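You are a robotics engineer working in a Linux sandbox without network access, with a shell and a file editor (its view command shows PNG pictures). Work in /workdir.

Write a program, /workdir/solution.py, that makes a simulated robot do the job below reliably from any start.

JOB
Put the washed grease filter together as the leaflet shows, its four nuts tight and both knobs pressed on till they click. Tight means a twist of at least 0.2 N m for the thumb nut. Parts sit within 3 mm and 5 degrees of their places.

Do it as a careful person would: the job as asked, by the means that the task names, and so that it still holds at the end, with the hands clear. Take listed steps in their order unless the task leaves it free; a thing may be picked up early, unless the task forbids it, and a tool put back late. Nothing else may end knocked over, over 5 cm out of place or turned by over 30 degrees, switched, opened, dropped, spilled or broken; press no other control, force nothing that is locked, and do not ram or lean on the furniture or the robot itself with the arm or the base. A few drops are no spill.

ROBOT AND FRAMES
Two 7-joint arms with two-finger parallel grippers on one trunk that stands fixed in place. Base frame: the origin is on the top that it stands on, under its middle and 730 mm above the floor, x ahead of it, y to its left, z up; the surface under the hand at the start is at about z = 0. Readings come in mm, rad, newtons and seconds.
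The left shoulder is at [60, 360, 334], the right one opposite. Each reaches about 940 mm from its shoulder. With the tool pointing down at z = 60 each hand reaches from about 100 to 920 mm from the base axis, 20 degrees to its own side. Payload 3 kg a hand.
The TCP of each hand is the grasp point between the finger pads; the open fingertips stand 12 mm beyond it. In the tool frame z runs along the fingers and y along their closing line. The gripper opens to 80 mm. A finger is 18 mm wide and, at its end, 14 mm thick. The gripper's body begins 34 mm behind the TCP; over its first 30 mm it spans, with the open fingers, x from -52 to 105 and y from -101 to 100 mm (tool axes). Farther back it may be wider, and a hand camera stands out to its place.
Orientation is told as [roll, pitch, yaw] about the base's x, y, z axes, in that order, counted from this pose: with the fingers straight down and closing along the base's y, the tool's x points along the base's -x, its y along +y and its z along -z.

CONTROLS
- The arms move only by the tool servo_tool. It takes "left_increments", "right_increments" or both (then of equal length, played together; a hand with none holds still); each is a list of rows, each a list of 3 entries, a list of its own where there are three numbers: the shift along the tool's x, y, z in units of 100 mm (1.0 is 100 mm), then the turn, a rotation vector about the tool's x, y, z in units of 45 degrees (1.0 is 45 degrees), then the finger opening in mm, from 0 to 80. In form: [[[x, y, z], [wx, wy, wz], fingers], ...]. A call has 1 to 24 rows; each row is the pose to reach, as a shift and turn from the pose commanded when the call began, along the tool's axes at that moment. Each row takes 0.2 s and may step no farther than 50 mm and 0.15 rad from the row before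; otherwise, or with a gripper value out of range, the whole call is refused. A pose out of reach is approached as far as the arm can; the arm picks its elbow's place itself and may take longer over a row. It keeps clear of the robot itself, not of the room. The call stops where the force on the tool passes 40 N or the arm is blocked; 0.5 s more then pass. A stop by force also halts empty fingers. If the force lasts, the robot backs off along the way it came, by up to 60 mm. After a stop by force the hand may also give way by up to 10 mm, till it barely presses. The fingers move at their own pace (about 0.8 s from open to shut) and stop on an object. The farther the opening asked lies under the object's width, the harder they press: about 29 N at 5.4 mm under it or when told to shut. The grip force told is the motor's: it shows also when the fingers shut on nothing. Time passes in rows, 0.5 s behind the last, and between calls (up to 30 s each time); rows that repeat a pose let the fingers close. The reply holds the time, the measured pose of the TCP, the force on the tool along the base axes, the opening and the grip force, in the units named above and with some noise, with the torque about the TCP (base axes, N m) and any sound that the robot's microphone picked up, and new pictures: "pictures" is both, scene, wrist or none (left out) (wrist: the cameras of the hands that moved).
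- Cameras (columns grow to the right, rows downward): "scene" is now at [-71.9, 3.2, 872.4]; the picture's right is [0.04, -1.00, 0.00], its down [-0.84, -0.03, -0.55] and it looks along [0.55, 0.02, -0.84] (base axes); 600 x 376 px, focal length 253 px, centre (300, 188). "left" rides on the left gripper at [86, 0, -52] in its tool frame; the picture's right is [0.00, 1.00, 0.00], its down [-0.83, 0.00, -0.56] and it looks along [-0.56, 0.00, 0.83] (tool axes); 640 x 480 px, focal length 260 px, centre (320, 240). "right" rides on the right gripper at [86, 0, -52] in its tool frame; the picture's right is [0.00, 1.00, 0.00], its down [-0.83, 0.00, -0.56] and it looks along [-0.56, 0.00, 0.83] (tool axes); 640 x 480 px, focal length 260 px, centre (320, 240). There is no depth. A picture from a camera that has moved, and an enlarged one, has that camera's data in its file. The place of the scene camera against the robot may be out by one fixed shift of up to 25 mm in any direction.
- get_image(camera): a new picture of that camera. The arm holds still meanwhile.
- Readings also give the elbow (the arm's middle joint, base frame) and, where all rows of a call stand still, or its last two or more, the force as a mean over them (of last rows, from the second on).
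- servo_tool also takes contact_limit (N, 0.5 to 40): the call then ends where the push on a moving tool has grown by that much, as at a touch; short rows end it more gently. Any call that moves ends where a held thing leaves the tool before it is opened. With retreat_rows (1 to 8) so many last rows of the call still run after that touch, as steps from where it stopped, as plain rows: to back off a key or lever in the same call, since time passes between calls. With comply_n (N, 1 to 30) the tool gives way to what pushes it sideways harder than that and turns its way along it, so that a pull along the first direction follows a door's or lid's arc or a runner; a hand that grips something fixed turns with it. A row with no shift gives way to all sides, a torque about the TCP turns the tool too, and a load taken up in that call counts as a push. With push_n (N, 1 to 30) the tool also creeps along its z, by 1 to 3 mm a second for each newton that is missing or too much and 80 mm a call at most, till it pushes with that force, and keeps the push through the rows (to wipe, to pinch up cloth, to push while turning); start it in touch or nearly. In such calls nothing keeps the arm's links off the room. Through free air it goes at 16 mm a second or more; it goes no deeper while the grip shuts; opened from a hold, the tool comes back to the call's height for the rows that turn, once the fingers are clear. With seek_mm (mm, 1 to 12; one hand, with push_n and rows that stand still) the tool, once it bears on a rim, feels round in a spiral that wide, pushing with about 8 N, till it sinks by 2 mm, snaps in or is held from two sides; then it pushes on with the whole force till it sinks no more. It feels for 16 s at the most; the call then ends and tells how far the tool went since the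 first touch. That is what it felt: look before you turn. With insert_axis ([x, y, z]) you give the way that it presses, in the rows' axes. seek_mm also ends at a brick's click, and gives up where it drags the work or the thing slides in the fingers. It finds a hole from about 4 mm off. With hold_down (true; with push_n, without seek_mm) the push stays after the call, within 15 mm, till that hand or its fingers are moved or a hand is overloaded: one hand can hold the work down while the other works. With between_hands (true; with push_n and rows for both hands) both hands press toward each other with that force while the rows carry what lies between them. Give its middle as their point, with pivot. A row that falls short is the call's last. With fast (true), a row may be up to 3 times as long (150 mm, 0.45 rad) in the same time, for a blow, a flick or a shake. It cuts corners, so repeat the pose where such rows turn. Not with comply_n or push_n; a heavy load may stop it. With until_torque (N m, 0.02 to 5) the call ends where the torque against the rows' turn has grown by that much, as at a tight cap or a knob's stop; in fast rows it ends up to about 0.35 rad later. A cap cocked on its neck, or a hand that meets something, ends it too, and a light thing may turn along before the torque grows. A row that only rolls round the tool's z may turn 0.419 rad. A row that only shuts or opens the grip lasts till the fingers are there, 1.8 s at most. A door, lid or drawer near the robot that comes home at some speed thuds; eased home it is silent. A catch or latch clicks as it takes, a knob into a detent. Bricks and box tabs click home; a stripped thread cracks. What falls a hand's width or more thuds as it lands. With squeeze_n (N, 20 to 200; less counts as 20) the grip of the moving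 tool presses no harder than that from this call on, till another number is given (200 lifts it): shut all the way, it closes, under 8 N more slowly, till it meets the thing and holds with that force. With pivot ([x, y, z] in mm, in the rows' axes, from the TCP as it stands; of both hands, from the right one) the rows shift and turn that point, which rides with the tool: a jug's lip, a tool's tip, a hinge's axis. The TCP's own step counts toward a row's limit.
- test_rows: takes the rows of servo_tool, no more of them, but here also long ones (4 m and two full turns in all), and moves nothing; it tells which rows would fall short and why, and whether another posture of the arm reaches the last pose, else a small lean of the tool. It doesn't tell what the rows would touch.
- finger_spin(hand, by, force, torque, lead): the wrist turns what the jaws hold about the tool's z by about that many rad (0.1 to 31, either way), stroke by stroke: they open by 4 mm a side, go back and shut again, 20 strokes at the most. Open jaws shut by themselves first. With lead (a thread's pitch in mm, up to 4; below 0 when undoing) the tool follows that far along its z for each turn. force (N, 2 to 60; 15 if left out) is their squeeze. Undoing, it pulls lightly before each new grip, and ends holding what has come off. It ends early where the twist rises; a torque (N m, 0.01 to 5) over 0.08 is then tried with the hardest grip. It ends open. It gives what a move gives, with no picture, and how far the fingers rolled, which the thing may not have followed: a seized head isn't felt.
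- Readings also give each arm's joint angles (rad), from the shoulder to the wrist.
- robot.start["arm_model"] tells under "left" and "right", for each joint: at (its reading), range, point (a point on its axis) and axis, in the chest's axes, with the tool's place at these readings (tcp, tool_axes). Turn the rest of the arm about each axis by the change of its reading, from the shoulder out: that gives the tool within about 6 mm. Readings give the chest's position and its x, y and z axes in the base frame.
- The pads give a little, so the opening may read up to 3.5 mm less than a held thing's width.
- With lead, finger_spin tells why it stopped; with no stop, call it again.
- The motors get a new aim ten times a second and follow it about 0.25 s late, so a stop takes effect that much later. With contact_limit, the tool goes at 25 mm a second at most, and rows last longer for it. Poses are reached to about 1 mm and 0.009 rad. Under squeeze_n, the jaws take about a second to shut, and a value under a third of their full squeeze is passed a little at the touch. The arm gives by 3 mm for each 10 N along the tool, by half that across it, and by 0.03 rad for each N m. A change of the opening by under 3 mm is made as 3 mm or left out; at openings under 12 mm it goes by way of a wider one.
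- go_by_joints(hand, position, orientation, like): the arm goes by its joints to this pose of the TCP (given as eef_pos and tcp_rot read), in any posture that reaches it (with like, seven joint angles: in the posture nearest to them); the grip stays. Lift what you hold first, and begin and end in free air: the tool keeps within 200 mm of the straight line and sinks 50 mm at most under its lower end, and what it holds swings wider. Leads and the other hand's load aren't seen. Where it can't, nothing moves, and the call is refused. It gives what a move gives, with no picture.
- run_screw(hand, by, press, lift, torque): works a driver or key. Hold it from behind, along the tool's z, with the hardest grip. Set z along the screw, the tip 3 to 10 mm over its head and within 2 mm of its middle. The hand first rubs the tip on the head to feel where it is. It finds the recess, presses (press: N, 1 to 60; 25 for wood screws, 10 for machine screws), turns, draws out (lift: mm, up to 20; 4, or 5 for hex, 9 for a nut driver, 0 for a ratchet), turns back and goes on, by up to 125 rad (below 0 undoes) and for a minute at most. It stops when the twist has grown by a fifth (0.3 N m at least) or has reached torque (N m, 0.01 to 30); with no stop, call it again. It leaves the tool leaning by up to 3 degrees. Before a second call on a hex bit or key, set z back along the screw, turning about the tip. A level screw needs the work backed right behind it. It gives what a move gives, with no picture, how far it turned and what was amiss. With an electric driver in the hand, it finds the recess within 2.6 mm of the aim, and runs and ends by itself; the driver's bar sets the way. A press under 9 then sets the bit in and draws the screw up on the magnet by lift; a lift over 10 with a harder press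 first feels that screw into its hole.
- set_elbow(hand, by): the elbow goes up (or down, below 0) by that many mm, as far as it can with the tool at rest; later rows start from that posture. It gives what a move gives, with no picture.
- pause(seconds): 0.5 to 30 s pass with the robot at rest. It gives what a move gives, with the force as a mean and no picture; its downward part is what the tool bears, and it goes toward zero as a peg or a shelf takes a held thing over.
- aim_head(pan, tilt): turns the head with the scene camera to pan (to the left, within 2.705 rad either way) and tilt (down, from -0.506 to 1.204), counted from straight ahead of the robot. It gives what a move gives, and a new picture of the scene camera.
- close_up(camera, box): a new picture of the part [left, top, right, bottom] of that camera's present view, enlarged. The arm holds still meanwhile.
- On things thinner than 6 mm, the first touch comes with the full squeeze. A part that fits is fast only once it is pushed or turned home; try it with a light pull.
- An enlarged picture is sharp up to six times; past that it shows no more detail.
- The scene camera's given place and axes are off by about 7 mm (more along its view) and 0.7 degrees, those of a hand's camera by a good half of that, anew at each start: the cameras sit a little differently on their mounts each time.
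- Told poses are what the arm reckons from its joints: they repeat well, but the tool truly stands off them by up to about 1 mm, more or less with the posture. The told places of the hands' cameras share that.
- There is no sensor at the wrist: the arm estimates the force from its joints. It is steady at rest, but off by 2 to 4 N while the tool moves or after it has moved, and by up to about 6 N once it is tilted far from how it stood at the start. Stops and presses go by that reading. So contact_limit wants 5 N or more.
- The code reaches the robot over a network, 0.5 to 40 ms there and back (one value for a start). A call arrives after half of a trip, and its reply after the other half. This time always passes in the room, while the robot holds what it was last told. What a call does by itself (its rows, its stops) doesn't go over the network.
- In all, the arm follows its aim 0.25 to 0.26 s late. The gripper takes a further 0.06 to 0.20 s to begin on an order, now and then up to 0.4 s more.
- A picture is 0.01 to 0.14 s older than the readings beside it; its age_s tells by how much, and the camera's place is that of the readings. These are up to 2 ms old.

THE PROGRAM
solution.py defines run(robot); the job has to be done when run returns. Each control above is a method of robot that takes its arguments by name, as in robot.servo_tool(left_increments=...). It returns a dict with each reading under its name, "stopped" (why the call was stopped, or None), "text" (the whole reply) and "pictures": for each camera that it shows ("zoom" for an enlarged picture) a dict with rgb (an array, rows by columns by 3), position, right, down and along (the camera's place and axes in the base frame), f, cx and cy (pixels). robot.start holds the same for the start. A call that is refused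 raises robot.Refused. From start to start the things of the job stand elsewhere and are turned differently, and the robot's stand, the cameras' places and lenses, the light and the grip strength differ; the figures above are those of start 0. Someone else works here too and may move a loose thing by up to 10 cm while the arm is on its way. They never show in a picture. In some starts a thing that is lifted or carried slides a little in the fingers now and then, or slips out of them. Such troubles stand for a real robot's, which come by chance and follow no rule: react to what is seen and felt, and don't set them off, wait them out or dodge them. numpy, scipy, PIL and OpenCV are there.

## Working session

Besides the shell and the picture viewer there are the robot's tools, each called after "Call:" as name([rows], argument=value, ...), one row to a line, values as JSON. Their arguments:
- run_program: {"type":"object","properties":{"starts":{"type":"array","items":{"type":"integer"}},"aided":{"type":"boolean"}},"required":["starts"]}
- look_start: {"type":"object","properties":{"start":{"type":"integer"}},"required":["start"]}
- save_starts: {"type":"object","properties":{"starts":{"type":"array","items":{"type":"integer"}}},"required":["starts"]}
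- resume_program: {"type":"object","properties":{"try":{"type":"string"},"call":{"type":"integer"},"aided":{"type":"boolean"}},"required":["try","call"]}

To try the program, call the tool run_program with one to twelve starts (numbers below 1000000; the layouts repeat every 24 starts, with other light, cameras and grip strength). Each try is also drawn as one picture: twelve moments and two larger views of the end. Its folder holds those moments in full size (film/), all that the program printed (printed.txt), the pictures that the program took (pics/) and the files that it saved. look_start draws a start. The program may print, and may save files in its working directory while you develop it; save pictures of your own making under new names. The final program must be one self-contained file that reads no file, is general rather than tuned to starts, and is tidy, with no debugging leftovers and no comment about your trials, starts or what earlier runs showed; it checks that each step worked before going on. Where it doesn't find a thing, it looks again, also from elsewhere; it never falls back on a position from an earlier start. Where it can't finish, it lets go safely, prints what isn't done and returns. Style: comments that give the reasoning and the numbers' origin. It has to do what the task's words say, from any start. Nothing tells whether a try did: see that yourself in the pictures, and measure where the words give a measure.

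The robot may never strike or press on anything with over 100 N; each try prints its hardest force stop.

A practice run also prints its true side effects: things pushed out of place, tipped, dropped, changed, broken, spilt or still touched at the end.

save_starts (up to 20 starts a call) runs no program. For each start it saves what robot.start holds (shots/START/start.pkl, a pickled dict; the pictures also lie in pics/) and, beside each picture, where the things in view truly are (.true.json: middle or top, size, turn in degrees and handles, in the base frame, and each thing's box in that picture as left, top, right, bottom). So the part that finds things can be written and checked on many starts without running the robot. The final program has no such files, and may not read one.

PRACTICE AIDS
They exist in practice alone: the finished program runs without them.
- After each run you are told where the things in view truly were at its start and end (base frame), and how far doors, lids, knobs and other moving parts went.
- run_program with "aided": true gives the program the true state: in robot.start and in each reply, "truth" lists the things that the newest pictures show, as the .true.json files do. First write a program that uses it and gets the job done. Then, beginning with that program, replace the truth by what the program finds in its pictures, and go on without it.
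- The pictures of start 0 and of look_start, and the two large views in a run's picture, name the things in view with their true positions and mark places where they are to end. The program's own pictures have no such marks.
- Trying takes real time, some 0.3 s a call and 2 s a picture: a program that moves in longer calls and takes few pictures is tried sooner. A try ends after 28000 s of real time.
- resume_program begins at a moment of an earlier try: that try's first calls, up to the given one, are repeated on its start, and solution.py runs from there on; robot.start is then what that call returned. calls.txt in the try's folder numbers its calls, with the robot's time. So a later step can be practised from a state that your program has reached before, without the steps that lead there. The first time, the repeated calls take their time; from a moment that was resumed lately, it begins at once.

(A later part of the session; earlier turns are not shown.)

```bash
cd /workdir; cat src/30_vision.py
```

```text
# ------------------------------------------------------------------- pictures and edge fits

class View:
    """A picture with its camera's pose, and the things that may be in the way in it."""

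    def __init__(self, picture, mount=np.eye(4), screens=()):
        axes = np.array([picture["right"], picture["down"], picture["along"]], float).T
        self.told = pose(Rotation.from_matrix(axes).as_matrix(), picture["position"])
        self.picture, self.mount, self.screens = picture, mount, list(screens)
        self.focal = picture["f"]
        self.centre = np.array([picture["cx"], picture["cy"]]) - 0.5     # to pixel middles
        self.rgb = np.asarray(picture["rgb"], np.float32)
        self.levels = {}

    @property
    def camera(self):
        return self.told @ self.mount

    @property
    def eye(self):
        return self.camera[:3, 3]

    def project(self, points):
        local = apply(inverse(self.camera), points)
        depth = np.maximum(local[..., 2], 1e-3)
        return local[..., :2] / depth[..., None] * self.focal + self.centre, depth

    def frames(self, points):
        pixels, _ = self.project(points)
        return ((pixels > 3) & (pixels < np.array(self.rgb.shape[1::-1]) - 4)).all(axis=-1)

    def sees(self, points, others=()):
        seen = self.frames(points)
        for shape, place in self.screens + list(others):
            back = inverse(place)
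            seen[seen] = ~shape.hides(apply(back, points[seen]), apply(back, self.eye), 0.5)
        return seen

    def slide(self, point, height):
        """Where the sight line through a point is at another height."""
        return self.eye + (point - self.eye) * (height - self.eye[2]) / (point[2] - self.eye[2])

    def smoothed(self, blur):
        """The picture blurred by so many pixels, and the step that its grain alone makes.
        The square root lets edges in the dark count like those in the light."""
        if blur not in self.levels:
            image = cv2.GaussianBlur(np.sqrt(self.rgb + 6), (0, 0), blur)
            steps = image[::4, 2 * blur:] - image[::4, :-2 * blur]
            self.levels[blur] = image, float(np.median(np.linalg.norm(steps, axis=2)))
        return self.levels[blur]


def sample(image, pixels):
    pixels = pixels.astype(np.float32)
    return cv2.remap(image, pixels[..., 0], pixels[..., 1], cv2.INTER_LINEAR,
                     borderMode=cv2.BORDER_REPLICATE)


def match_edges(shape, place, view, reach, others=()):
    """Search the picture across each visible edge point of a shape, about reach mm each way.
    Gives the points, the directions of search, how far off the picture's edge lies in them,
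    and how clear it is (0 to 1)."""
    eye = view.eye
    points, tangents = shape.edges_seen_from(apply(inverse(place), eye))
    points, tangents = apply(place, points), tangents @ place[:3, :3].T
    normals = np.cross(unit(points - eye), tangents)
    keep = view.sees(points, others) & (np.linalg.norm(normals, axis=1) > 0.2)   # not end-on
    points, normals = points[keep], unit(normals[keep])
    if not len(points):
        return points, normals, np.zeros(0), np.zeros(0)
    pixels, depth = view.project(points)
    across = normals @ view.camera[:3, :2]
    mm_per_pixel = depth * np.linalg.norm(across, axis=1) / view.focal
    across = unit(across)
    width = np.maximum(reach / mm_per_pixel, 1.0)
    blur = int(2 ** np.clip(np.round(np.log2(np.median(width) / 3)), 0, 3))
    image, grain = view.smoothed(blur)
    count = int(min(np.ceil(3 * np.median(width) / blur), 24)) + 3
    offsets = np.arange(-count, count + 1) * blur / 2
    track = pixels[:, None] + across[:, None] * offsets[:, None]
    aside = across[:, None, ::-1] * (-blur, blur)
    left, right = sample(image, track - aside), sample(image, track + aside)
    middle = (left + right) / 2
    step = ((middle[:, 4:] - middle[:, :-4]) ** 2).sum(axis=2)
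    skew = ((left - right)[:, 2:-2] ** 2).sum(axis=2)
    clear = np.maximum(step - skew, 0) / (step + skew + (3 * grain + 0.05) ** 2)
    step = np.sqrt(step)
    before, peak, after = step[:, :-2], step[:, 1:-1], step[:, 2:]
    found = offsets[3:-3] + blur / 4 * (before - after) / np.minimum(before - 2 * peak + after,
                                                                     -1e-6)
    clear = np.where((peak >= before) & (peak > after), clear[:, 1:-1], 0)
    merit = clear * peak ** 0.3 * np.exp(-(found / width[:, None]) ** 2)
    best = np.arange(len(points)), merit.argmax(axis=1)
    off = np.where(clear[best] > 0, found[best], 0)
    return points, normals, off * mm_per_pixel, clear[best] * np.exp(-(off / width) ** 2)


class Fit:
    """A shape's pose, adjusted till its edges lie on those in some views.

    slack is how far the first guess may be off: along and about the axes (x, y, z) of `axes`.
    support is the share of the visible edge points that the pictures bear out; score also
    counts how many there are, which makes different attitudes of one part comparable."""

    def __init__(self, shape, guess, views, reaches, slack=(10, 10, 10, 0.3, 0.3, 0.3),
                 others=(), axes=np.eye(3)):
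        self.shape, self.place = shape, guess
        sight = np.vstack([np.linspace(self.middle, view.eye, 30) for view in views])
        spread = np.linalg.norm(shape.points - shape.middle, axis=1).max() + 15
        others = [(other, place) for other, place in others
                  if other.distance(apply(inverse(place), sight)) < spread]
        into = np.kron(np.eye(2), axes)
        prior = into @ np.diag(1 / np.square(slack)) @ into.T
        for reach in reaches:
            middle = self.middle
            points, normals, off, weight = self.matches(views, reach, others)
            rows = np.c_[normals, np.cross(points - middle, normals)]
            moved = np.r_[middle - apply(guess, shape.middle),
                          turn_of(self.place @ inverse(guess))]
            step, trust = np.zeros(6), weight
            for _ in range(4):
                # Neighbouring points share their errors, so each counts as only `reach` exact.
                weighted = rows.T * trust / reach ** 2
                step = np.linalg.solve(weighted @ rows + prior, weighted @ off - prior @ moved)
                trust = weight / (1 + (2.5 * (off - rows @ step) / reach) ** 2)
            self.place = shift(*step[:3]) @ turned_about(self.place, middle, turn(step[3:]))
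        self.points, _, _, self.borne = self.matches(views, reaches[-1], others)
        self.support = float(self.borne.mean()) if len(self.borne) > 20 else 0.0
        self.score = float((self.borne - 0.3).sum())

    @property
    def middle(self):
        return apply(self.place, self.shape.middle)

    def matches(self, views, reach, others):
        found = [match_edges(self.shape, self.place, view, reach, others) for view in views]
        return [np.concatenate(column) for column in zip(*found)]


def best_fit(shape, guesses, views, coarse, fine, keep=3, **options):
    """Fit every guess roughly, and the best few finely."""
    rough = sorted((Fit(shape, guess, views, coarse, **options) for guess in guesses),
                   key=lambda fit: -fit.score)
    return max((Fit(shape, fit.place, views, fine, **options) for fit in rough[:keep]),
               key=lambda fit: fit.score)
```

```bash
cd /workdir; cat src/40_find.py
```

```text
# ------------------------------------------------------------- finding things from overhead

class Plan:
    """A view redrawn as seen from straight above, true to scale at one height."""
    CELL = 1.25                    # mm; about what an overhead picture resolves

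    def __init__(self, view, height):
        self.view, self.height = view, height
        # As far as the arms reach ahead, and as wide as the picture is sharp.
        self.origin = np.array([130.0, view.eye[1] - 550])
        self.size = (round(720 / self.CELL), round(1100 / self.CELL))
        cells = np.stack(np.meshgrid(*map(np.arange, self.size), indexing="ij"), axis=-1)
        points = self.point(cells)
        self.rgb = sample(cv2.GaussianBlur(view.rgb, (0, 0), 0.7), view.project(points)[0])
        self.inside = view.frames(points)

    def point(self, cell):
        ground = self.origin + np.asarray(cell) * self.CELL
        return np.concatenate([ground, np.full_like(ground[..., :1], self.height)], axis=-1)

    def edge_field(self):
        """Two layers from which cos(2a) * first + sin(2a) * second is near 1 on any clear
        edge that faces direction a, whatever its contrast, and near -1 on one across it."""
        image = cv2.GaussianBlur(np.sqrt(self.rgb + 6), (0, 0), 0.6)
        dx, dy = np.gradient(image, axis=(0, 1))
        xx, yy, xy = (cv2.GaussianBlur((a * b).sum(axis=2), (0, 0), 0.7)
                      for a, b in ((dx, dx), (dy, dy), (dx, dy)))
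        floor = 12 * np.median((xx + yy)[self.inside]) + 0.004
        return np.dstack([xx - yy, 2 * xy]) * (self.inside / (xx + yy + floor))[..., None]


def peaks(image, span, least):
    """Rows and columns of the local maxima over a least value."""
    highest = cv2.dilate(image, np.ones((span, span), np.uint8))
    return np.argwhere((image >= highest) & (image > least))


def find_oblongs(view, size, top, end_heights):
    """Poses of the rectangles of this size (length, width) whose long edges lie at height top
    and whose ends lie at one of end_heights, the clearest first."""
    plan = Plan(view, top)
    fields = {height: Plan(view, height).edge_field().astype(np.float32)
              for height in {top, *end_heights}}
    long, wide = (round(side / plan.CELL / 2) for side in size)
    canvas = int(np.hypot(*plan.size))
    found = []
    for yaw in np.arange(0, np.pi, 2.4 * plan.CELL / size[0] * 2):     # ends move by 2 cells
        cos, sin = np.cos(yaw), np.sin(yaw)
        # Canvas (column, row) to plan (column, row); the canvas's rows count along the length.
        warp = np.array([[cos, sin, 0], [-sin, cos, 0]])
        warp[:, 2] = np.array(plan.size[::-1]) / 2 - warp[:, :2] @ (canvas / 2, canvas / 2)
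        facing = {height: cv2.warpAffine(field @ np.float32([np.cos(2 * yaw), np.sin(2 * yaw)]),
                                         warp, (canvas, canvas),
                                         flags=cv2.INTER_LINEAR | cv2.WARP_INVERSE_MAP)
                  for height, field in fields.items()}
        sides = cv2.dilate(cv2.blur(-facing[top], (1, 2 * long)), np.ones((1, 3), np.uint8))
        sides = np.minimum(np.roll(sides, wide, axis=1), np.roll(sides, -wide, axis=1))
        score = np.zeros_like(sides)
        for height in end_heights:
            ends = cv2.dilate(cv2.blur(facing[height], (2 * wide, 1)), np.ones((3, 1), np.uint8))
            ends = np.minimum(np.roll(ends, long, axis=0), np.roll(ends, -long, axis=0))
            score = np.maximum(score, np.maximum(sides, 0) * (np.maximum(ends, 0) + 0.15))
        score = np.sqrt(score / 1.15)
        rows, columns = peaks(score, 9, 0.18).T
        cells = np.c_[columns, rows, np.ones(len(rows))] @ warp[::-1].T
        found.append(np.c_[score[rows, columns], plan.point(cells), np.full(len(rows), yaw)])
    found, spots = np.vstack(found), []
    while len(found) and len(spots) < 200:
        best = found[found[:, 0].argmax()]
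        spots.append(shift(*best[1:4]) @ turn(best[4] * Z))
        found = found[(np.linalg.norm(found[:, 1:4] - best[1:4], axis=1) > 10)
                      | (np.abs(wrap(2 * (found[:, 4] - best[4]))) > 0.4)]
    return spots


def find_blobs(view, shape, height):
    """Places and contrasts of spots the size of a nut or knob, the clearest first. Brass is
    yellower than the blue mat and the grey table. The black knobs return less blue than
    either, and are less green than a shadow on the mat."""
    plan = Plan(view, height)
    red, green, blue = np.moveaxis(np.log(plan.rgb + 12), 2, 0)
    yellow = (red + green) / 2 - blue
    layer = yellow if shape is NUT else -blue - np.abs(green - red) - 2 * np.maximum(yellow, 0)
    layer = cv2.GaussianBlur(layer, (0, 0), 4 / plan.CELL)
    radius = 21 / plan.CELL
    around = np.array([np.roll(layer, (round(radius * np.cos(a)), round(radius * np.sin(a))),
                               axis=(0, 1)) for a in np.arange(12) * np.pi / 6])
    # The median lets a part stand out that has the dark floor, or a shadow, on one side.
    contrast = (layer - np.median(around, axis=0)) * plan.inside
    contrast = cv2.GaussianBlur(contrast, (0, 0), 3 / plan.CELL)
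    cells = sorted(peaks(contrast, 15, 0.5 if shape is NUT else 0.3), key=lambda cell: -contrast[tuple(cell)])
    return [(plan.point(cell), contrast[tuple(cell)]) for cell in cells]


def ground_at(mat, points, margin=0.0):
    """The height of mat or table under some points, with the mat taken wider by a margin."""
    local = apply(inverse(mat), points)[..., :2]
    return MAT_TOP * (np.abs(local) < MAT.boxes[0, 1, :2] + margin).all(axis=-1)


def at_rest(shape, spot, mat, margin):
    """A baffle's or bar's pose when it is laid down at a level spot. Across the mat's edge it
    tilts: it rests on the plane over the ground that lets its middle come lowest."""
    grid = shape.size * [(x, y, 0) for x in np.linspace(-0.5, 0.5, 35)
                         for y in np.linspace(-0.5, 0.5, 9)]
    ground = ground_at(mat, apply(spot, grid), margin)
    z, *slopes = linprog([1, 0, 0], -np.c_[np.ones(len(grid)), grid[:, :2]], -ground,
                         bounds=(None, None)).x
    return shift(*spot[:2, 3], z) @ pose(spot[:3, :3]) @ swing(Z, Z - (*slopes, 0))


def ways_to_lie(shape, place, mat):
    """The poses in which a part can rest at about this place. A nut or knob stands upright,
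    on its head or on its rim, or leans on rim and foot. Near the mat's edge, which is known
    only to some mm, a part may or may not lie on the mat."""
    middle, ways = apply(place, shape.middle), []
    for margin in (-8, 0, 8):
        if shape in ROUND:
            turns = [np.eye(4), turn(np.pi * X)] + [
                turn(yaw * Z) @ turn(tilt * X) @ turn(-yaw * Z) for tilt in (np.pi / 2, shape.lean)
                for yaw in np.arange(8) * np.pi / 4]
            lying = [shift(*middle) @ way @ shift(*-shape.middle) for way in turns]
            lying = [shift(z=ground_at(mat, middle, margin) - apply(way, shape.points)[:, 2].min())
                     @ way for way in lying]
        else:
            lying = [at_rest(shape, shift(*middle) @ turn(heading(place[:3, 0]) * Z), mat, margin)]
        ways += [way for way in lying if not any(np.allclose(way, w, atol=0.01) for w in ways)]
    return ways


def resting(shape, place):
    """Options for the fit of a part at rest: it may be off along the ground, but hardly in
    height or tilt."""
    tilts = (0.05, 0.05, 0.4) if shape in ROUND else (0.03, 0.005, 0.1)
    return dict(slack=(6, 6, 0.7, *tilts), axes=turn(heading(place[:3, 0]) * Z)[:3, :3])


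def along_bar(place, views, others=()):
    """A bar's pose, moved along its length to where pin, holes and ends show best. In a fit
    of the whole bar its long edges would drown them out."""
    return best_fit(BAR_MARKS, [place @ shift(x) for x in np.arange(-12, 12.1, 1.5)], views,
                    (1, 0.7), (0.7, 0.5), slack=(3, 0.3, 0.1, 1e-3, 1e-3, 1e-3), others=others,
                    axes=place[:3, :3]).place


def find_frame(view, bench):
    """The frame's fit, or None. It looks alike either way round, so the way is taken that is
    nearer to how it stood before."""
    fits, before = [], Y if bench.frame is None else bench.frame[:3, 0]
    for spot in find_oblongs(view, (304, 190), MAT_TOP + RIM, [MAT_TOP + RIM])[:6]:
        guess = spot @ shift(z=-RIM) @ turn(np.pi * Z * (spot[:3, 0] @ before < 0))
        fits.append(Fit(FRAME, guess, [view], (5, 4, 3, 2, 1.5, 1, 1),
                        (10, 10, 4, 0.02, 0.02, 0.1), bench.seated(guess)))
    return max((fit for fit in fits if fit.support > 0.4), key=lambda fit: fit.score, default=None)


def find_mat(views, frame):
    """The mat's fit, or None. The frame stands on it, and as a rule 61 mm before its middle."""
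    usual = shift(*frame[:2, 3]) @ turn(wrap(2 * heading(frame[:3, 0]) - np.pi) / 2 * Z) @ shift(61)
    for spread in ([0], range(-100, 101, 20)):
        fit = best_fit(MAT, [usual @ shift(x, y) for x in spread for y in spread], views, (12, 6),
                       (4, 3, 2), slack=(20, 20, 1, 0.003, 0.003, 0.1), others=[(FRAME, frame)])
        if fit.support > 0.4:
            return fit
    return None


def find_leaflet(views, mat):
    """The leaflet's fit, or None. It stands between the robot and the mat and faces away from
    the robot; its foot is sought as a line, then its place along that line."""
    plan = Plan(views[0], LEAFLET_LEAN[2, 3])
    field = plan.edge_field()
    along = np.linspace(-1, 1, 60)[:, None]
    feet = np.stack(np.meshgrid(np.arange(140, mat[0, 3] - 185, 1.5), views[0].eye[1] + np.arange(-240, 241, 60),
                                indexing="ij"), axis=-1).reshape(-1, 1, 2)
    lines = []
    for yaw in np.arange(-0.5, 0.5, 0.01):
        cells = (feet + 200 * along * (-np.sin(yaw), np.cos(yaw)) - plan.origin) / plan.CELL
        score = (sample(field, cells[..., ::-1]) @ (np.cos(2 * yaw), np.sin(2 * yaw))).mean(axis=1)
        lines += [(score[i], shift(*feet[i, 0]) @ turn(yaw * Z)) for i in np.argsort(-score)[:4]]
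    kept = []
    for _, line in sorted(lines, key=lambda entry: -entry[0]):
        if len(kept) < 6 and all(np.abs(apply(inverse(other) @ line, [200 * Y, -200 * Y])[:, 0]).max()
                                 > 6 for other in kept):
            kept.append(line)
    guesses = [line @ shift(y=y) @ LEAFLET_LEAN for line in kept for y in range(-150, 151, 10)]
    fit = best_fit(LEAFLET, guesses, views, (6, 3), (4, 3, 2, 1.5), keep=6,
                   slack=(10, 10, 2, 0.01, 0.01, 0.05))
    return fit if fit.support > 0.2 else None


def greenness(view, points):
    """How much more green than red the picture shows at some points. This tells the mat from
    steel and table even in shadow, where all of them turn blue."""
    red, green, _ = np.log(sample(view.rgb, view.project(points)[0][None])[0] + 12).T
    return green - red


def mat_level(view, mat):
    """The greenness half way between that of the mat and that of the table before it."""
    strip = np.linspace((0, -450, 0), (0, 450, 0), 90)
    levels = []
    for x, z in ((-165, MAT_TOP), (-190, 0)):
        points = apply(mat, strip + (x, 0, z))
        seen = view.sees(points)
        if not seen.any():
            return np.inf
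        levels.append(np.median(greenness(view, points)[seen]))
    return np.mean(levels)


def on_table(mat, point):
    """The table ends just beyond the mat, and 250 mm to each side of it."""
    x, y, _ = apply(inverse(mat), point)
    return x < 200 and abs(y) < 700


class Part:
    """A loose part as it is believed to lie. merit tells how sure that is, from 0 to 1."""

    def __init__(self, shape, place, merit):
        self.shape, self.place, self.merit = shape, place, merit
        self.misses = 0            # how often taking it has been tried in vain

    @property
    def middle(self):
        return apply(self.place, self.shape.middle)


def find_steel(view, shape, mat, screens):
    """Fits of what may be baffles or bars of one kind, on the mat or across its edge."""
    height = shape.size[2]
    top = MAT_TOP + height
    face = np.array([(x, y, 0) for x in np.linspace(-0.45, 0.45, 24) for y in (-0.3, 0, 0.3)])
    level, fits = mat_level(view, mat), []
    for spot in find_oblongs(view, shape.size[:2], top, [top, MAT_TOP + SHEET]):
        points = apply(spot, face * shape.size)
        steel = view.sees(points, screens) & (greenness(view, points) < level)
        if (len(fits) == 16 or not on_table(mat, spot[:3, 3])
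                or steel.reshape(6, -1).mean(axis=1).min() < 0.55):      # in every sixth of it
            continue
        guesses = []
        for guess in ways_to_lie(shape, spot, mat):
            middle = apply(guess, height * Z)
            guess = shift(*view.slide(spot[:3, 3], middle[2]) - middle) @ guess
            # Those long edges that were found may be the lower ones.
            guesses += [guess @ shift(y=y) for y in (0, -5, 5)]
        fits.append(best_fit(shape, guesses, [view], (3, 2), (1.5, 1, 1), keep=2, others=screens,
                             **resting(shape, spot)))
    for fit in fits:
        # Only the ends tell a short baffle from a long one, or a bar from the mat's edge.
        along = apply(inverse(fit.place), fit.points)[:, 0]
        ends = [fit.borne[side * along > shape.size[0] / 2 - 0.5] for side in (-1, 1)]
        fit.merit = np.sqrt(fit.support * min(end.sum() / (len(end) + 1) for end in ends))
    return [fit for fit in fits if fit.merit > 0.3]


def find_round(view, shape, mat, screens):
    """Fits of what may be nuts or knobs. From afar their edges tell little, so the colour's
    contrast counts toward their merit."""
    fits = []
    for point, contrast in find_blobs(view, shape, MAT_TOP + shape.size[2] * 0.7):
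        if (len(fits) == 10 or not on_table(mat, point)
                or not view.sees(point + np.array([20 * Y, -20 * Y]), screens).any()
                or not view.sees(point[None], screens)[0]
                or any(other.distance(apply(inverse(place), [point])) < 7
                       for other, place in screens)):
            continue
        spot = shift(*view.slide(point, ground_at(mat, point) + 12) - shape.middle)
        ways = ways_to_lie(shape, spot, mat)
        # Its shadow draws the spot off by up to 12 mm.
        guesses = ways + [shift(x, y) @ way for way in ways if abs(way[2, 2]) > 0.9
                          for x in (-8, 0, 8) for y in (-8, 0, 8)]
        fit = best_fit(shape, guesses, [view], (4, 2.5), (2, 1.5, 1), others=screens,
                       **resting(shape, spot))
        fit.merit = min(contrast, 1.0) * fit.support
        fits.append(fit)
    return [fit for fit in fits if fit.merit > 0.15]


def overlap(first, second):
    """Whether two fits claim the same piece of ground."""
    def covers(fit, other):
        spine = np.linspace(-0.4, 0.4, 25)[:, None] * other.shape.size * X + other.shape.middle
        local = apply(inverse(fit.place) @ other.place, spine) - fit.shape.middle
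        return (np.abs(local) < np.maximum(fit.shape.size / 2, (0, 0, 14)) + 2).all(axis=1).any()
    return covers(first, second) or covers(second, first)


def find_parts(view, mat, screens):
    """Fits of all loose parts in a view. Where two overlap, the better one stands."""
    parts = []
    for finder, shapes in ((find_steel, (SHORT, LONG, BAR)), (find_round, (NUT,)),
                           (find_round, (KNOB,))):
        known = screens + [(part.shape, part.place) for part in parts if part.merit > 0.45]
        fits = [fit for shape in shapes for fit in finder(view, shape, mat, known)]
        for fit in sorted(fits, key=lambda fit: -fit.merit):
            if not any(overlap(fit, part) for part in parts):
                parts.append(Part(fit.shape, fit.place, fit.merit))
    return parts


def find_mount(view, opening):
    """The hand camera's true pose in its told one, from where its fingers show; or None.
    It is off by some 2.3 mm across its view, 3.6 mm along it and 0.25 degrees."""
    tool = view.told @ inverse(HAND_CAMERA)
    guesses = [shift(*view.told[:3, :3] @ (right, down, along)) @ tool for right in range(-6, 7, 3)
               for down in range(-6, 7, 4) for along in (-6, 0, 6)]
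    fit = best_fit(make_finger_edges(opening), guesses, [view], (3, 2, 1.5), (1, 0.7, 0.5, 0.3),
                   slack=(4, 4, 4, 0.01, 0.01, 0.01))
    return inverse(view.told) @ tool @ inverse(fit.place) @ view.told if fit.support > 0.6 else None
```

```bash
cd /workdir; cat src/50_arm.py src/60_plan.py
```

```text
# ----------------------------------------------------------------------------------- arms

DOWN = pose(np.diag([-1.0, 1.0, -1.0]))        # the tool at roll = pitch = yaw = 0
TURN_STEP = np.radians(0.5)
HAND_FOCAL, HAND_PICTURE = 260.5, np.array([640.0, 480.0])


def tool_at(place, yaw=0.0, pitch=0.0):
    return shift(*place) @ turn(yaw * Z) @ turn(pitch * Y) @ DOWN


class Arm:
    """One arm with its gripper and camera. Both arms share `latest`, the newest reply."""

    def __init__(self, robot, side, latest):
        self.robot, self.side, self.latest = robot, side, latest
        self.sign = 1 if side == "left" else -1
        self.shoulder = np.array([60.0, 360.0 * self.sign, 334.0])
        self.aim, self.opening = self.tool, 80.0
        self.mount, self.calibrated = np.eye(4), False     # the camera's true pose in its told one
        self.load = self.grasp = self.held = None          # a part, its grip, its pose in the tool's

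    def read(self, name):
        return self.latest[f"{self.side}_{name}"]

    @property
    def tool(self):
        axes = Rotation.from_euler("xyz", self.read("tcp_rot")).as_matrix()
        return pose(axes, self.read("eef_pos")) @ DOWN

    @property
    def gap(self):
        return self.read("finger_gap")

    @property
    def holds(self):
        """Whether the fingers stand as far apart as the grip on their load would have them."""
        return bool(self.load) and max(0.7, self.grasp.width - 3.5) < self.gap < self.grasp.width + 2

    def bodies(self, tool):
        """Hand and load with their poses, for a pose of the tool."""
        load = [(self.load.shape, tool @ self.held)] if self.load else []
        return [(make_hand(self.opening or self.grasp.width), tool)] + load

    def call(self, control, **arguments):
        reply = getattr(self.robot, control)(**arguments)
        self.latest.update(reply)
        if reply["stopped"] and "40 N" in reply["stopped"] or reply.get("heard"): log("!!", reply["stopped"], reply.get("heard"))
        return reply

    def lean_and_twist(self, tool):
        """A tool's orientation as a lean from straight down (a rotation vector) after a twist
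        about the vertical. The twist counts from the middle of the last joint's range, which
        is 45 degrees off the line from the shoulder, and so runs from -2.86 to 2.86."""
        lean = swing(-Z, tool[:3, 2])
        yaw = heading((inverse(lean) @ tool @ DOWN)[:3, 0])
        return turn_of(lean), wrap(yaw - self.mid_yaw(tool[:3, 3]))

    def mid_yaw(self, place):
        return heading(place - self.shoulder) - self.sign * np.pi / 4

    def path(self, start, end, step=40.0, turn_step=0.12):
        """Poses on a straight line that turn the way round which the wrist allows."""
        (lean, twist), (last_lean, last_twist) = map(self.lean_and_twist, (start, end))
        spin = last_twist - twist + wrap(self.mid_yaw(end[:3, 3]) - self.mid_yaw(start[:3, 3]))
        count = int(max(length(end[:3, 3] - start[:3, 3]) / step,
                        (abs(spin) + length(last_lean - lean)) / turn_step)) + 1
        yaw = twist + self.mid_yaw(start[:3, 3])
        return [shift(*(start[:3, 3] + part * (end[:3, 3] - start[:3, 3])))
                @ turn(lean + part * (last_lean - lean)) @ tool_at((0, 0, 0), yaw + part * spin)
                for part in np.arange(1, count + 1) / count]

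    def rows(self, poses):
        steps = [inverse(self.aim) @ target for target in poses]
        return {f"{self.side}_increments": [
            [(step[:3, 3] / 100).tolist(), (turn_of(step) / (np.pi / 4)).tolist(), self.opening]
            for step in steps]}

    def wrist(self, tool):
        """Where the wrist joint is: 207 mm behind the TCP and 88 mm toward the shoulder."""
        behind, along = apply(tool, -207 * Z), tool[:3, 2]
        inward = self.shoulder - behind
        return behind + 88 * unit(inward - (inward @ along) * along)

    def strain(self, tool):
        """Below 1 where the arm should reach a pose. Its joints let the wrist be 213 to 719 mm
        from the shoulder; a little of that, and of the twist, is kept in reserve."""
        span = length(self.wrist(tool) - self.shoulder)
        return max(span / 705, 228 / span, abs(self.lean_and_twist(tool)[1]) / 2.7)

    def spine(self, tool):
        """Points along upper arm and forearm, with the elbow up. They are 327 and 393 mm long."""
        wrist = self.wrist(tool)
        span, along = length(wrist - self.shoulder), unit(wrist - self.shoulder)
        out = (span ** 2 + 327 ** 2 - 393 ** 2) / (2 * span)
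        elbow = (self.shoulder + out * along
                 + np.sqrt(max(327 ** 2 - out ** 2, 0)) * unit(Z - along[2] * along))
        return np.r_[np.linspace(self.shoulder, elbow, 10), np.linspace(elbow, wrist, 12)]

    def reaches(self, *targets):
        """Ask the robot whether it could go through these poses in turn."""
        poses = [self.aim]
        for target in targets:
            poses += self.path(poses[-1], target, 400.0, 1.2)
        try:
            return "every row is in reach" in self.robot.test_rows(**self.rows(poses[1:]))["text"]
        except self.robot.Refused:
            return False

    def follow(self, poses, **options):
        """Play some poses. Rows count from the pose last commanded, so that is kept track of;
        after a stop or a push only the measured pose tells where it is."""
        reply = self.call("servo_tool", **self.rows(poses), **options)
        self.aim = poses[-1]
        if reply["stopped"] or self.error(self.aim) > 2.5:
            self.aim = self.tool
        return reply

    def move(self, target, step=40.0, **options):
        """Go straight to a pose. The reply's "stopped" tells of anything in the way."""
        for _ in range(6):
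            poses = self.path(self.aim, target, step)
            reply = self.follow(poses[:22], **options)
            if reply["stopped"] or len(poses) <= 22:
                break
        return reply

    def move_by(self, vector, step=40.0, **options):
        return self.move(shift(*vector) @ self.aim, step, **options)

    def roll(self, place, twist, sink, **options):
        """Turn the upright tool about a place to a twist, sinking by so many mm on the way.
        A row that only rolls may turn 0.419 rad; the first one rights the tool."""
        twist_now = self.lean_and_twist(self.aim)[1]
        parts = np.linspace(0, 1, int(abs(twist - twist_now) / 0.38) + 2)
        return self.follow([tool_at(place - sink * part * Z, self.mid_yaw(place) + twist_now
                                    + part * (twist - twist_now)) for part in parts], **options)

    def settle(self, target):
        """Come as close to a pose as the motors can. They take their aim in whole steps of
        1 mm and half a degree along and about the base's axes, so only such steps are asked."""
        for _ in range(3):
            tool = self.tool
            steps = np.round(0.9 * np.r_[target[:3, 3] - tool[:3, 3],
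                                         turn_of(target @ inverse(tool)) / TURN_STEP])
            if not steps.any():
                break
            self.move(shift(*steps[:3])
                      @ turned_about(self.aim, self.aim[:3, 3], turn(steps[3:] * TURN_STEP)))

    @property
    def twisted(self):
        """Whether the elbow has drifted round. It does so wherever the upper arm passes
        through the upright, and would in the end come down on the leaflet."""
        return abs(self.read("joint angles")[2]) > 0.6

    def untwist(self):
        """Go into the plain posture, elbow up, with the tool where it is."""
        tool = self.tool
        azimuth = heading(tool[:3, 3] - self.shoulder)
        roll = self.lean_and_twist(tool)[1] - self.sign * np.pi / 4
        try:
            self.call("go_by_joints", hand=self.side, position=self.read("eef_pos"),
                      orientation=self.read("tcp_rot"), like=[-azimuth, 0, 0, 2.2, 0, 0.9, roll])
        except self.robot.Refused:
            self.call("set_elbow", hand=self.side, by=200)
        self.aim = self.tool
        log("untwisted", np.round(self.read("joint angles"), 1).tolist(), show(inverse(tool) @ self.tool))

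    def error(self, target, lever=100.0):
        """How far the tool is from a pose, with its turn counted at a lever's end."""
        off = inverse(self.tool) @ target
        return max(length(off[:3, 3]), lever * length(turn_of(off)))

    def grip(self, opening, **options):
        self.opening = float(opening)
        return self.follow([self.aim] * 2, **options)

    def snap(self, box):
        return self.robot.close_up(camera=self.side, box=[float(edge) for edge in box]
                                   )["pictures"]["zoom"]

    def view(self, picture):
        return View(picture, self.mount, [(make_hand(self.gap, False), self.tool)])

    def look(self, points, margin=12.0):
        """A view enlarged so that it just holds these points and a margin in mm."""
        local = apply(inverse(self.tool @ HAND_CAMERA @ self.mount), points)
        depth = np.maximum(local[:, 2:], 30)
        low, high = (np.clip(pick((local[:, :2] + side * margin) / depth, axis=0) * HAND_FOCAL
                             + HAND_PICTURE / 2, 0, HAND_PICTURE)
                     for side, pick in ((-1, np.min), (1, np.max)))
        half = HAND_PICTURE / 2 * max(((high - low) / HAND_PICTURE).max(), 1 / 6)
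        middle = np.clip((low + high) / 2, half, HAND_PICTURE - half)
        return self.view(self.snap([*(middle - half), *(middle + half)]))

    def look_wide(self):
        """The whole picture at twice its size, joined from four close-ups. Each has an
        exposure of its own, which is evened out along the seams."""
        pictures = [self.snap([x, y, x + 320, y + 240]) for y in (0, 240) for x in (0, 320)]
        a, b, c, d = (np.asarray(picture["rgb"], np.float32) for picture in pictures)

        def evened(tile, own_edge, other_edge):
            return tile * np.median((other_edge.mean(axis=2) + 1) / (own_edge.mean(axis=2) + 1))

        b, c = evened(b, b[:, :2], a[:, -2:]), evened(c, c[:2], a[-2:])
        d = evened(d, d[:2], b[-2:])
        return self.view(dict(pictures[0], rgb=np.vstack([np.hstack([a, b]), np.hstack([c, d])])))


# ------------------------------------------------------- what lies where, and how to take it

class Miss(Exception):
    """A step didn't work. The job looks again and tries anew."""


class Seat:
    """A place that a part has to end in, in the frame's axes."""

    def __init__(self, shape, x, y, z, first_touch):
        self.shape, self.filled = shape, False
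        self.place = shift(x, y, z) @ turn(np.pi / 2 * Z * (shape in (SHORT, LONG)))
        self.lead_in = first_touch - z         # how far over its seat the part meets the frame


def make_seats():
    """In the leaflet's order. Outer baffles come first, while the fingers have room there."""
    seats = [Seat(SHORT, PITCH * k, 0, LOWER_LEDGE, UPPER_LEDGE + 9) for k in (-2, 2, -1, 1, 0)]
    seats += [Seat(LONG, PITCH * k, 0, UPPER_LEDGE, RIM) for k in (-1.5, 1.5, -0.5, 0.5)]
    seats += [Seat(BAR, 0, y, RIM, STUD_TOP) for y in (STUD_Y, -STUD_Y)]
    seats += [Seat(NUT, x, y, BAR_TOP, STUD_TOP) for y in (STUD_Y, -STUD_Y)
              for x in (STUD_X, -STUD_X)]
    return seats + [Seat(KNOB, 0, y, BAR_TOP, RIM + PIN_TOP) for y in (STUD_Y, -STUD_Y)]


class Bench:
    """What is known of the things on the table."""

    def __init__(self):
        self.frame = self.mat = self.leaflet = None
        self.seats, self.loose = make_seats(), []

    def seated(self, frame):
        return [(seat.shape, frame @ seat.place) for seat in self.seats if seat.filled]

    def wanted(self, shape):
        return sum(seat.shape is shape and not seat.filled for seat in self.seats)

    def over_frame(self, point):
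        return (np.abs(apply(inverse(self.frame), point)[:2]) < FRAME_BLOCK.boxes[0, 1, :2] + 5).all()

    def things(self, but=None):
        return ([(FRAME, self.frame), (LEAFLET, self.leaflet)] + self.seated(self.frame)
                + [(part.shape, part.place) for part in self.loose if part is not but])

    def over_ground(self, shape, place):
        points = apply(place, shape.points)
        return float((points[:, 2] - ground_at(self.mat, points, 3.0)).min())

    def room(self, shape, place, but=None):
        """The free room round a body, up to 100 mm. The leaflet is known least well, so the
        gap to it counts half."""
        room = 100.0
        for other, other_place in self.things(but):
            if other is LEAFLET or length(other_place[:2, 3] - place[:2, 3]) < 250 + other.points.max():
                room = min(room, separation(shape, place, other, other_place) / (1 + (other is LEAFLET)))
        return room


class Grip:
    """A way to hold a part: the tool's pose in the part's axes, the width between the pads,
    and the play left on each side of it as the fingers come down."""

    def __init__(self, tool, width, play, cost):
        self.tool, self.width, self.cost = tool, width, cost + 0.7 * (7 - play)
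        self.opening, self.release = width + 2 * play, width + 6


def steel_grips(shape):
    """Across the width, or on one wall of a short baffle, since the outer slots leave no room
    for a finger. The fingertips come to 5 mm over a baffle's underside, 7 mm inside its
    channel, and 2.5 mm over a bar's. Off the middle the part's weight may turn it in the pads."""
    holds = {SHORT: [(0, 17, BAFFLE_WIDTH, 0)] + [(y, 19, SHEET, 3) for y in (-17, 17)],
             LONG: [(0, 17, BAFFLE_WIDTH, 0)], BAR: [(0, 14.5, BAR_WIDTH, 0)]}[shape]
    return [Grip(tool_at((x, y, z + higher), yaw, pitch), width, play,
                 cost + abs(x) * shape.size[0] / 1e3 + 2 * higher + 20 * abs(pitch))
            for y, z, width, cost in holds for x in (0, -16, 16, -32, 32, -48, 48)
            for higher in (0, 2, 4) for play in (7, 4.5, 3) for yaw in (0, np.pi)
            for pitch in (0, -0.25, 0.25) if z + higher < shape.size[2] + 8.5]


def round_grips(shape):
    """Across the head and along the axis, as a nut or knob is put on."""
    return [Grip(tool_at(shape.middle + 4 * Z, yaw), shape.size[0], play, 0)
            for yaw in np.arange(24) * np.pi / 12 for play in (7, 4)]


def leaning_grips(part, bench):
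    """Grips across the head of a nut or knob, with the tool leaning. It leans as far toward
    the part's top as the ground allows; leaning back the other way then turns the part by some
    80 degrees, from its head to its side or from its side to its foot."""
    axis, width = part.place[:3, 2], part.shape.size[0]
    yaws = (np.arange(16) * np.pi / 8 if abs(axis[2]) > 0.9
            else heading(axis) + np.array([0, np.pi]))
    grips = []
    for yaw in yaws:
        for pitch in np.radians(np.arange(-35, 51, 5)):
            tool = tool_at(part.middle, yaw, pitch) @ shift(z=-3)
            tool = shift(z=max(0, 2 - bench.over_ground(make_hand(width + 14), tool))) @ tool
            x, _, z = apply(inverse(tool), part.middle)
            if abs(x) < 8.5 and z < 11:                     # still between the pads
                cost = 20 * angle_between(-tool[:3, 2], axis) + np.hypot(x, z) / 2
                grips += [Grip(inverse(part.place) @ tool, width, play, cost) for play in (7, 4)]
    return grips


def crowding(bench, arm, opening, tool, but=None):
    """What it costs to stand at a pose, for want of room or reach; inf where it can't be."""
    hand, strain = make_hand(opening), arm.strain(tool)
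    if strain > 1:
        return np.inf
    links = LEAFLET.distance(apply(inverse(bench.leaflet), arm.spine(tool))) - 70
    room = min(3 * bench.over_ground(hand, tool), links / 10)
    if room < 1:
        return np.inf
    room = min(room, bench.room(hand, tool, but))
    if room < 1:
        return np.inf
    return 1.5 * max(0, 6 - room) + 30 * max(0, strain - 0.85) + 3 * strain


def best_seating(bench, arm, seat, grip):
    """The cost of the best way to stand at a seat with this grip, and the part's pose in the
    frame's axes. A round part may go on at any turn, the others either way round."""
    count = 12 if seat.shape in ROUND else 2
    ways = [seat.place @ turn(2 * np.pi * k / count * Z) for k in range(count)]
    return min(((crowding(bench, arm, grip.release, bench.frame @ way @ grip.tool), way)
                for way in ways), key=lambda option: option[0])


def in_reach(options):
    """The first of some options (arm, tool, ...) that the robot says it reaches, or None.
    Where a lean has been refused twice, the rest with that lean aren't asked about."""
    refused = []
    for option in options:
        arm, tool = option[:2]
        if len(refused) == 40:
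            break
        if sum(other is arm and length(axis - tool[:3, 2]) < 0.05 for other, axis in refused) < 2:
            if arm.reaches(shift(z=90) @ tool, tool):
                return option
            refused.append((arm, tool[:3, 2]))
    return None


def ranked_grips(bench, arms, part, grips, seat):
    """Arm, tool pose and grip for all ways to take a part (and to bring it to a seat, if one
    is given), the cheapest first. Dear ones are only worked out if they are asked for."""
    queue = []
    for arm in arms:
        # A round part turns freely at its seat, so all its grips fare alike there.
        alike = seat and part.shape in ROUND and best_seating(bench, arm, seat, grips[0])[0]
        for grip in grips:
            tool = part.place @ grip.tool
            # Little turning from where the hand is saves time and keeps plans steady.
            cost = (grip.cost + 0.6 * length(turn_of(inverse(arm.aim) @ tool))
                    + 2 * (length(arm.aim[:2, 3] - tool[:2, 3]) > 80))
            queue.append((cost + alike if alike else cost, len(queue), False, alike, arm, tool, grip))
    heapq.heapify(queue)
    while queue and queue[0][0] < np.inf:
        cost, number, checked, alike, arm, tool, grip = heapq.heappop(queue)
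        if checked:
            yield arm, tool, grip
            continue
        cost += crowding(bench, arm, grip.opening, tool, part)
        if seat and not alike and cost < np.inf:
            cost += best_seating(bench, arm, seat, grip)[0]
        heapq.heappush(queue, (cost, number, True, alike, arm, tool, grip))


def plan_pick(bench, arms, part, seat):
    """An arm and a grip for a part, and whether they take it straight to its seat. If nothing
    does, because it lies the wrong way up, too tightly or too far off, it is laid down first."""
    grips = round_grips(part.shape) if part.shape in ROUND else steel_grips(part.shape)
    direct = part.place[2, 2] > 0.9 and in_reach(ranked_grips(bench, arms, part, grips, seat))
    if part.shape in ROUND and not direct:
        grips = leaning_grips(part, bench)
    option = direct or in_reach(ranked_grips(bench, arms, part, grips, None))
    if not option:
        raise Miss(f"no way to take a {part.shape.name}")
    return option[0], option[2], bool(direct)


def plan_aside(bench, arm, shape, held, opening):
    """A tool pose that sets the load down on free mat, where both arms can take it, and as
    nearly upright as the ground lets the hand lean."""
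    leans = []
    for pitch in np.radians(np.arange(-35, 51, 5)):
        tool = tool_at((0, 0, 0), 0, pitch)
        part_low = apply(tool @ held, shape.points)[:, 2].min()
        low = min(part_low, apply(tool, make_hand(opening).points)[:, 2].min() - 1.5)
        tilt = angle_between((tool @ held)[:3, 2], Z)
        leans.append((tilt + 0.04 * (part_low - low), tilt, shift(z=MAT_TOP - low) @ tool))
    leans.sort(key=lambda lean: lean[0])

    def merit(spot):
        free = min(other.distance(apply(inverse(place), [spot + 25 * Z]))
                   for other, place in bench.things())
        return min(free, 90) - 0.2 * np.hypot(spot[0] - 470, spot[1])

    spots = sorted((apply(bench.mat, (x, y, 0)) * (1, 1, 0) for x in range(-140, 141, 35)
                    for y in range(-420, 421, 35)), key=merit, reverse=True)

    def options():
        for _, tilt, leaning in leans[:4]:
            for spot in spots[:30]:
                tools = [shift(*spot) @ turn(k * np.pi / 6 * Z) @ leaning for k in range(12)]
                for tool, opposite in sorted(zip(tools, tools[6:] + tools[:6]),
                                             key=lambda pair: arm.strain(pair[0])):
                    # A part that comes to lie on its side is taken next from the other side.
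                    if (crowding(bench, arm, opening, tool) < 7
                            and bench.room(shape, tool @ held) > 25
                            and bench.over_ground(shape, tool @ held) < 8
                            and (tilt < 0.4 or crowding(bench, arm, opening, opposite) < 7)):
                        yield arm, tool

    option = in_reach(options())
    if not option:
        raise Miss(f"no room to lay a {shape.name} down")
    return option[1]
```

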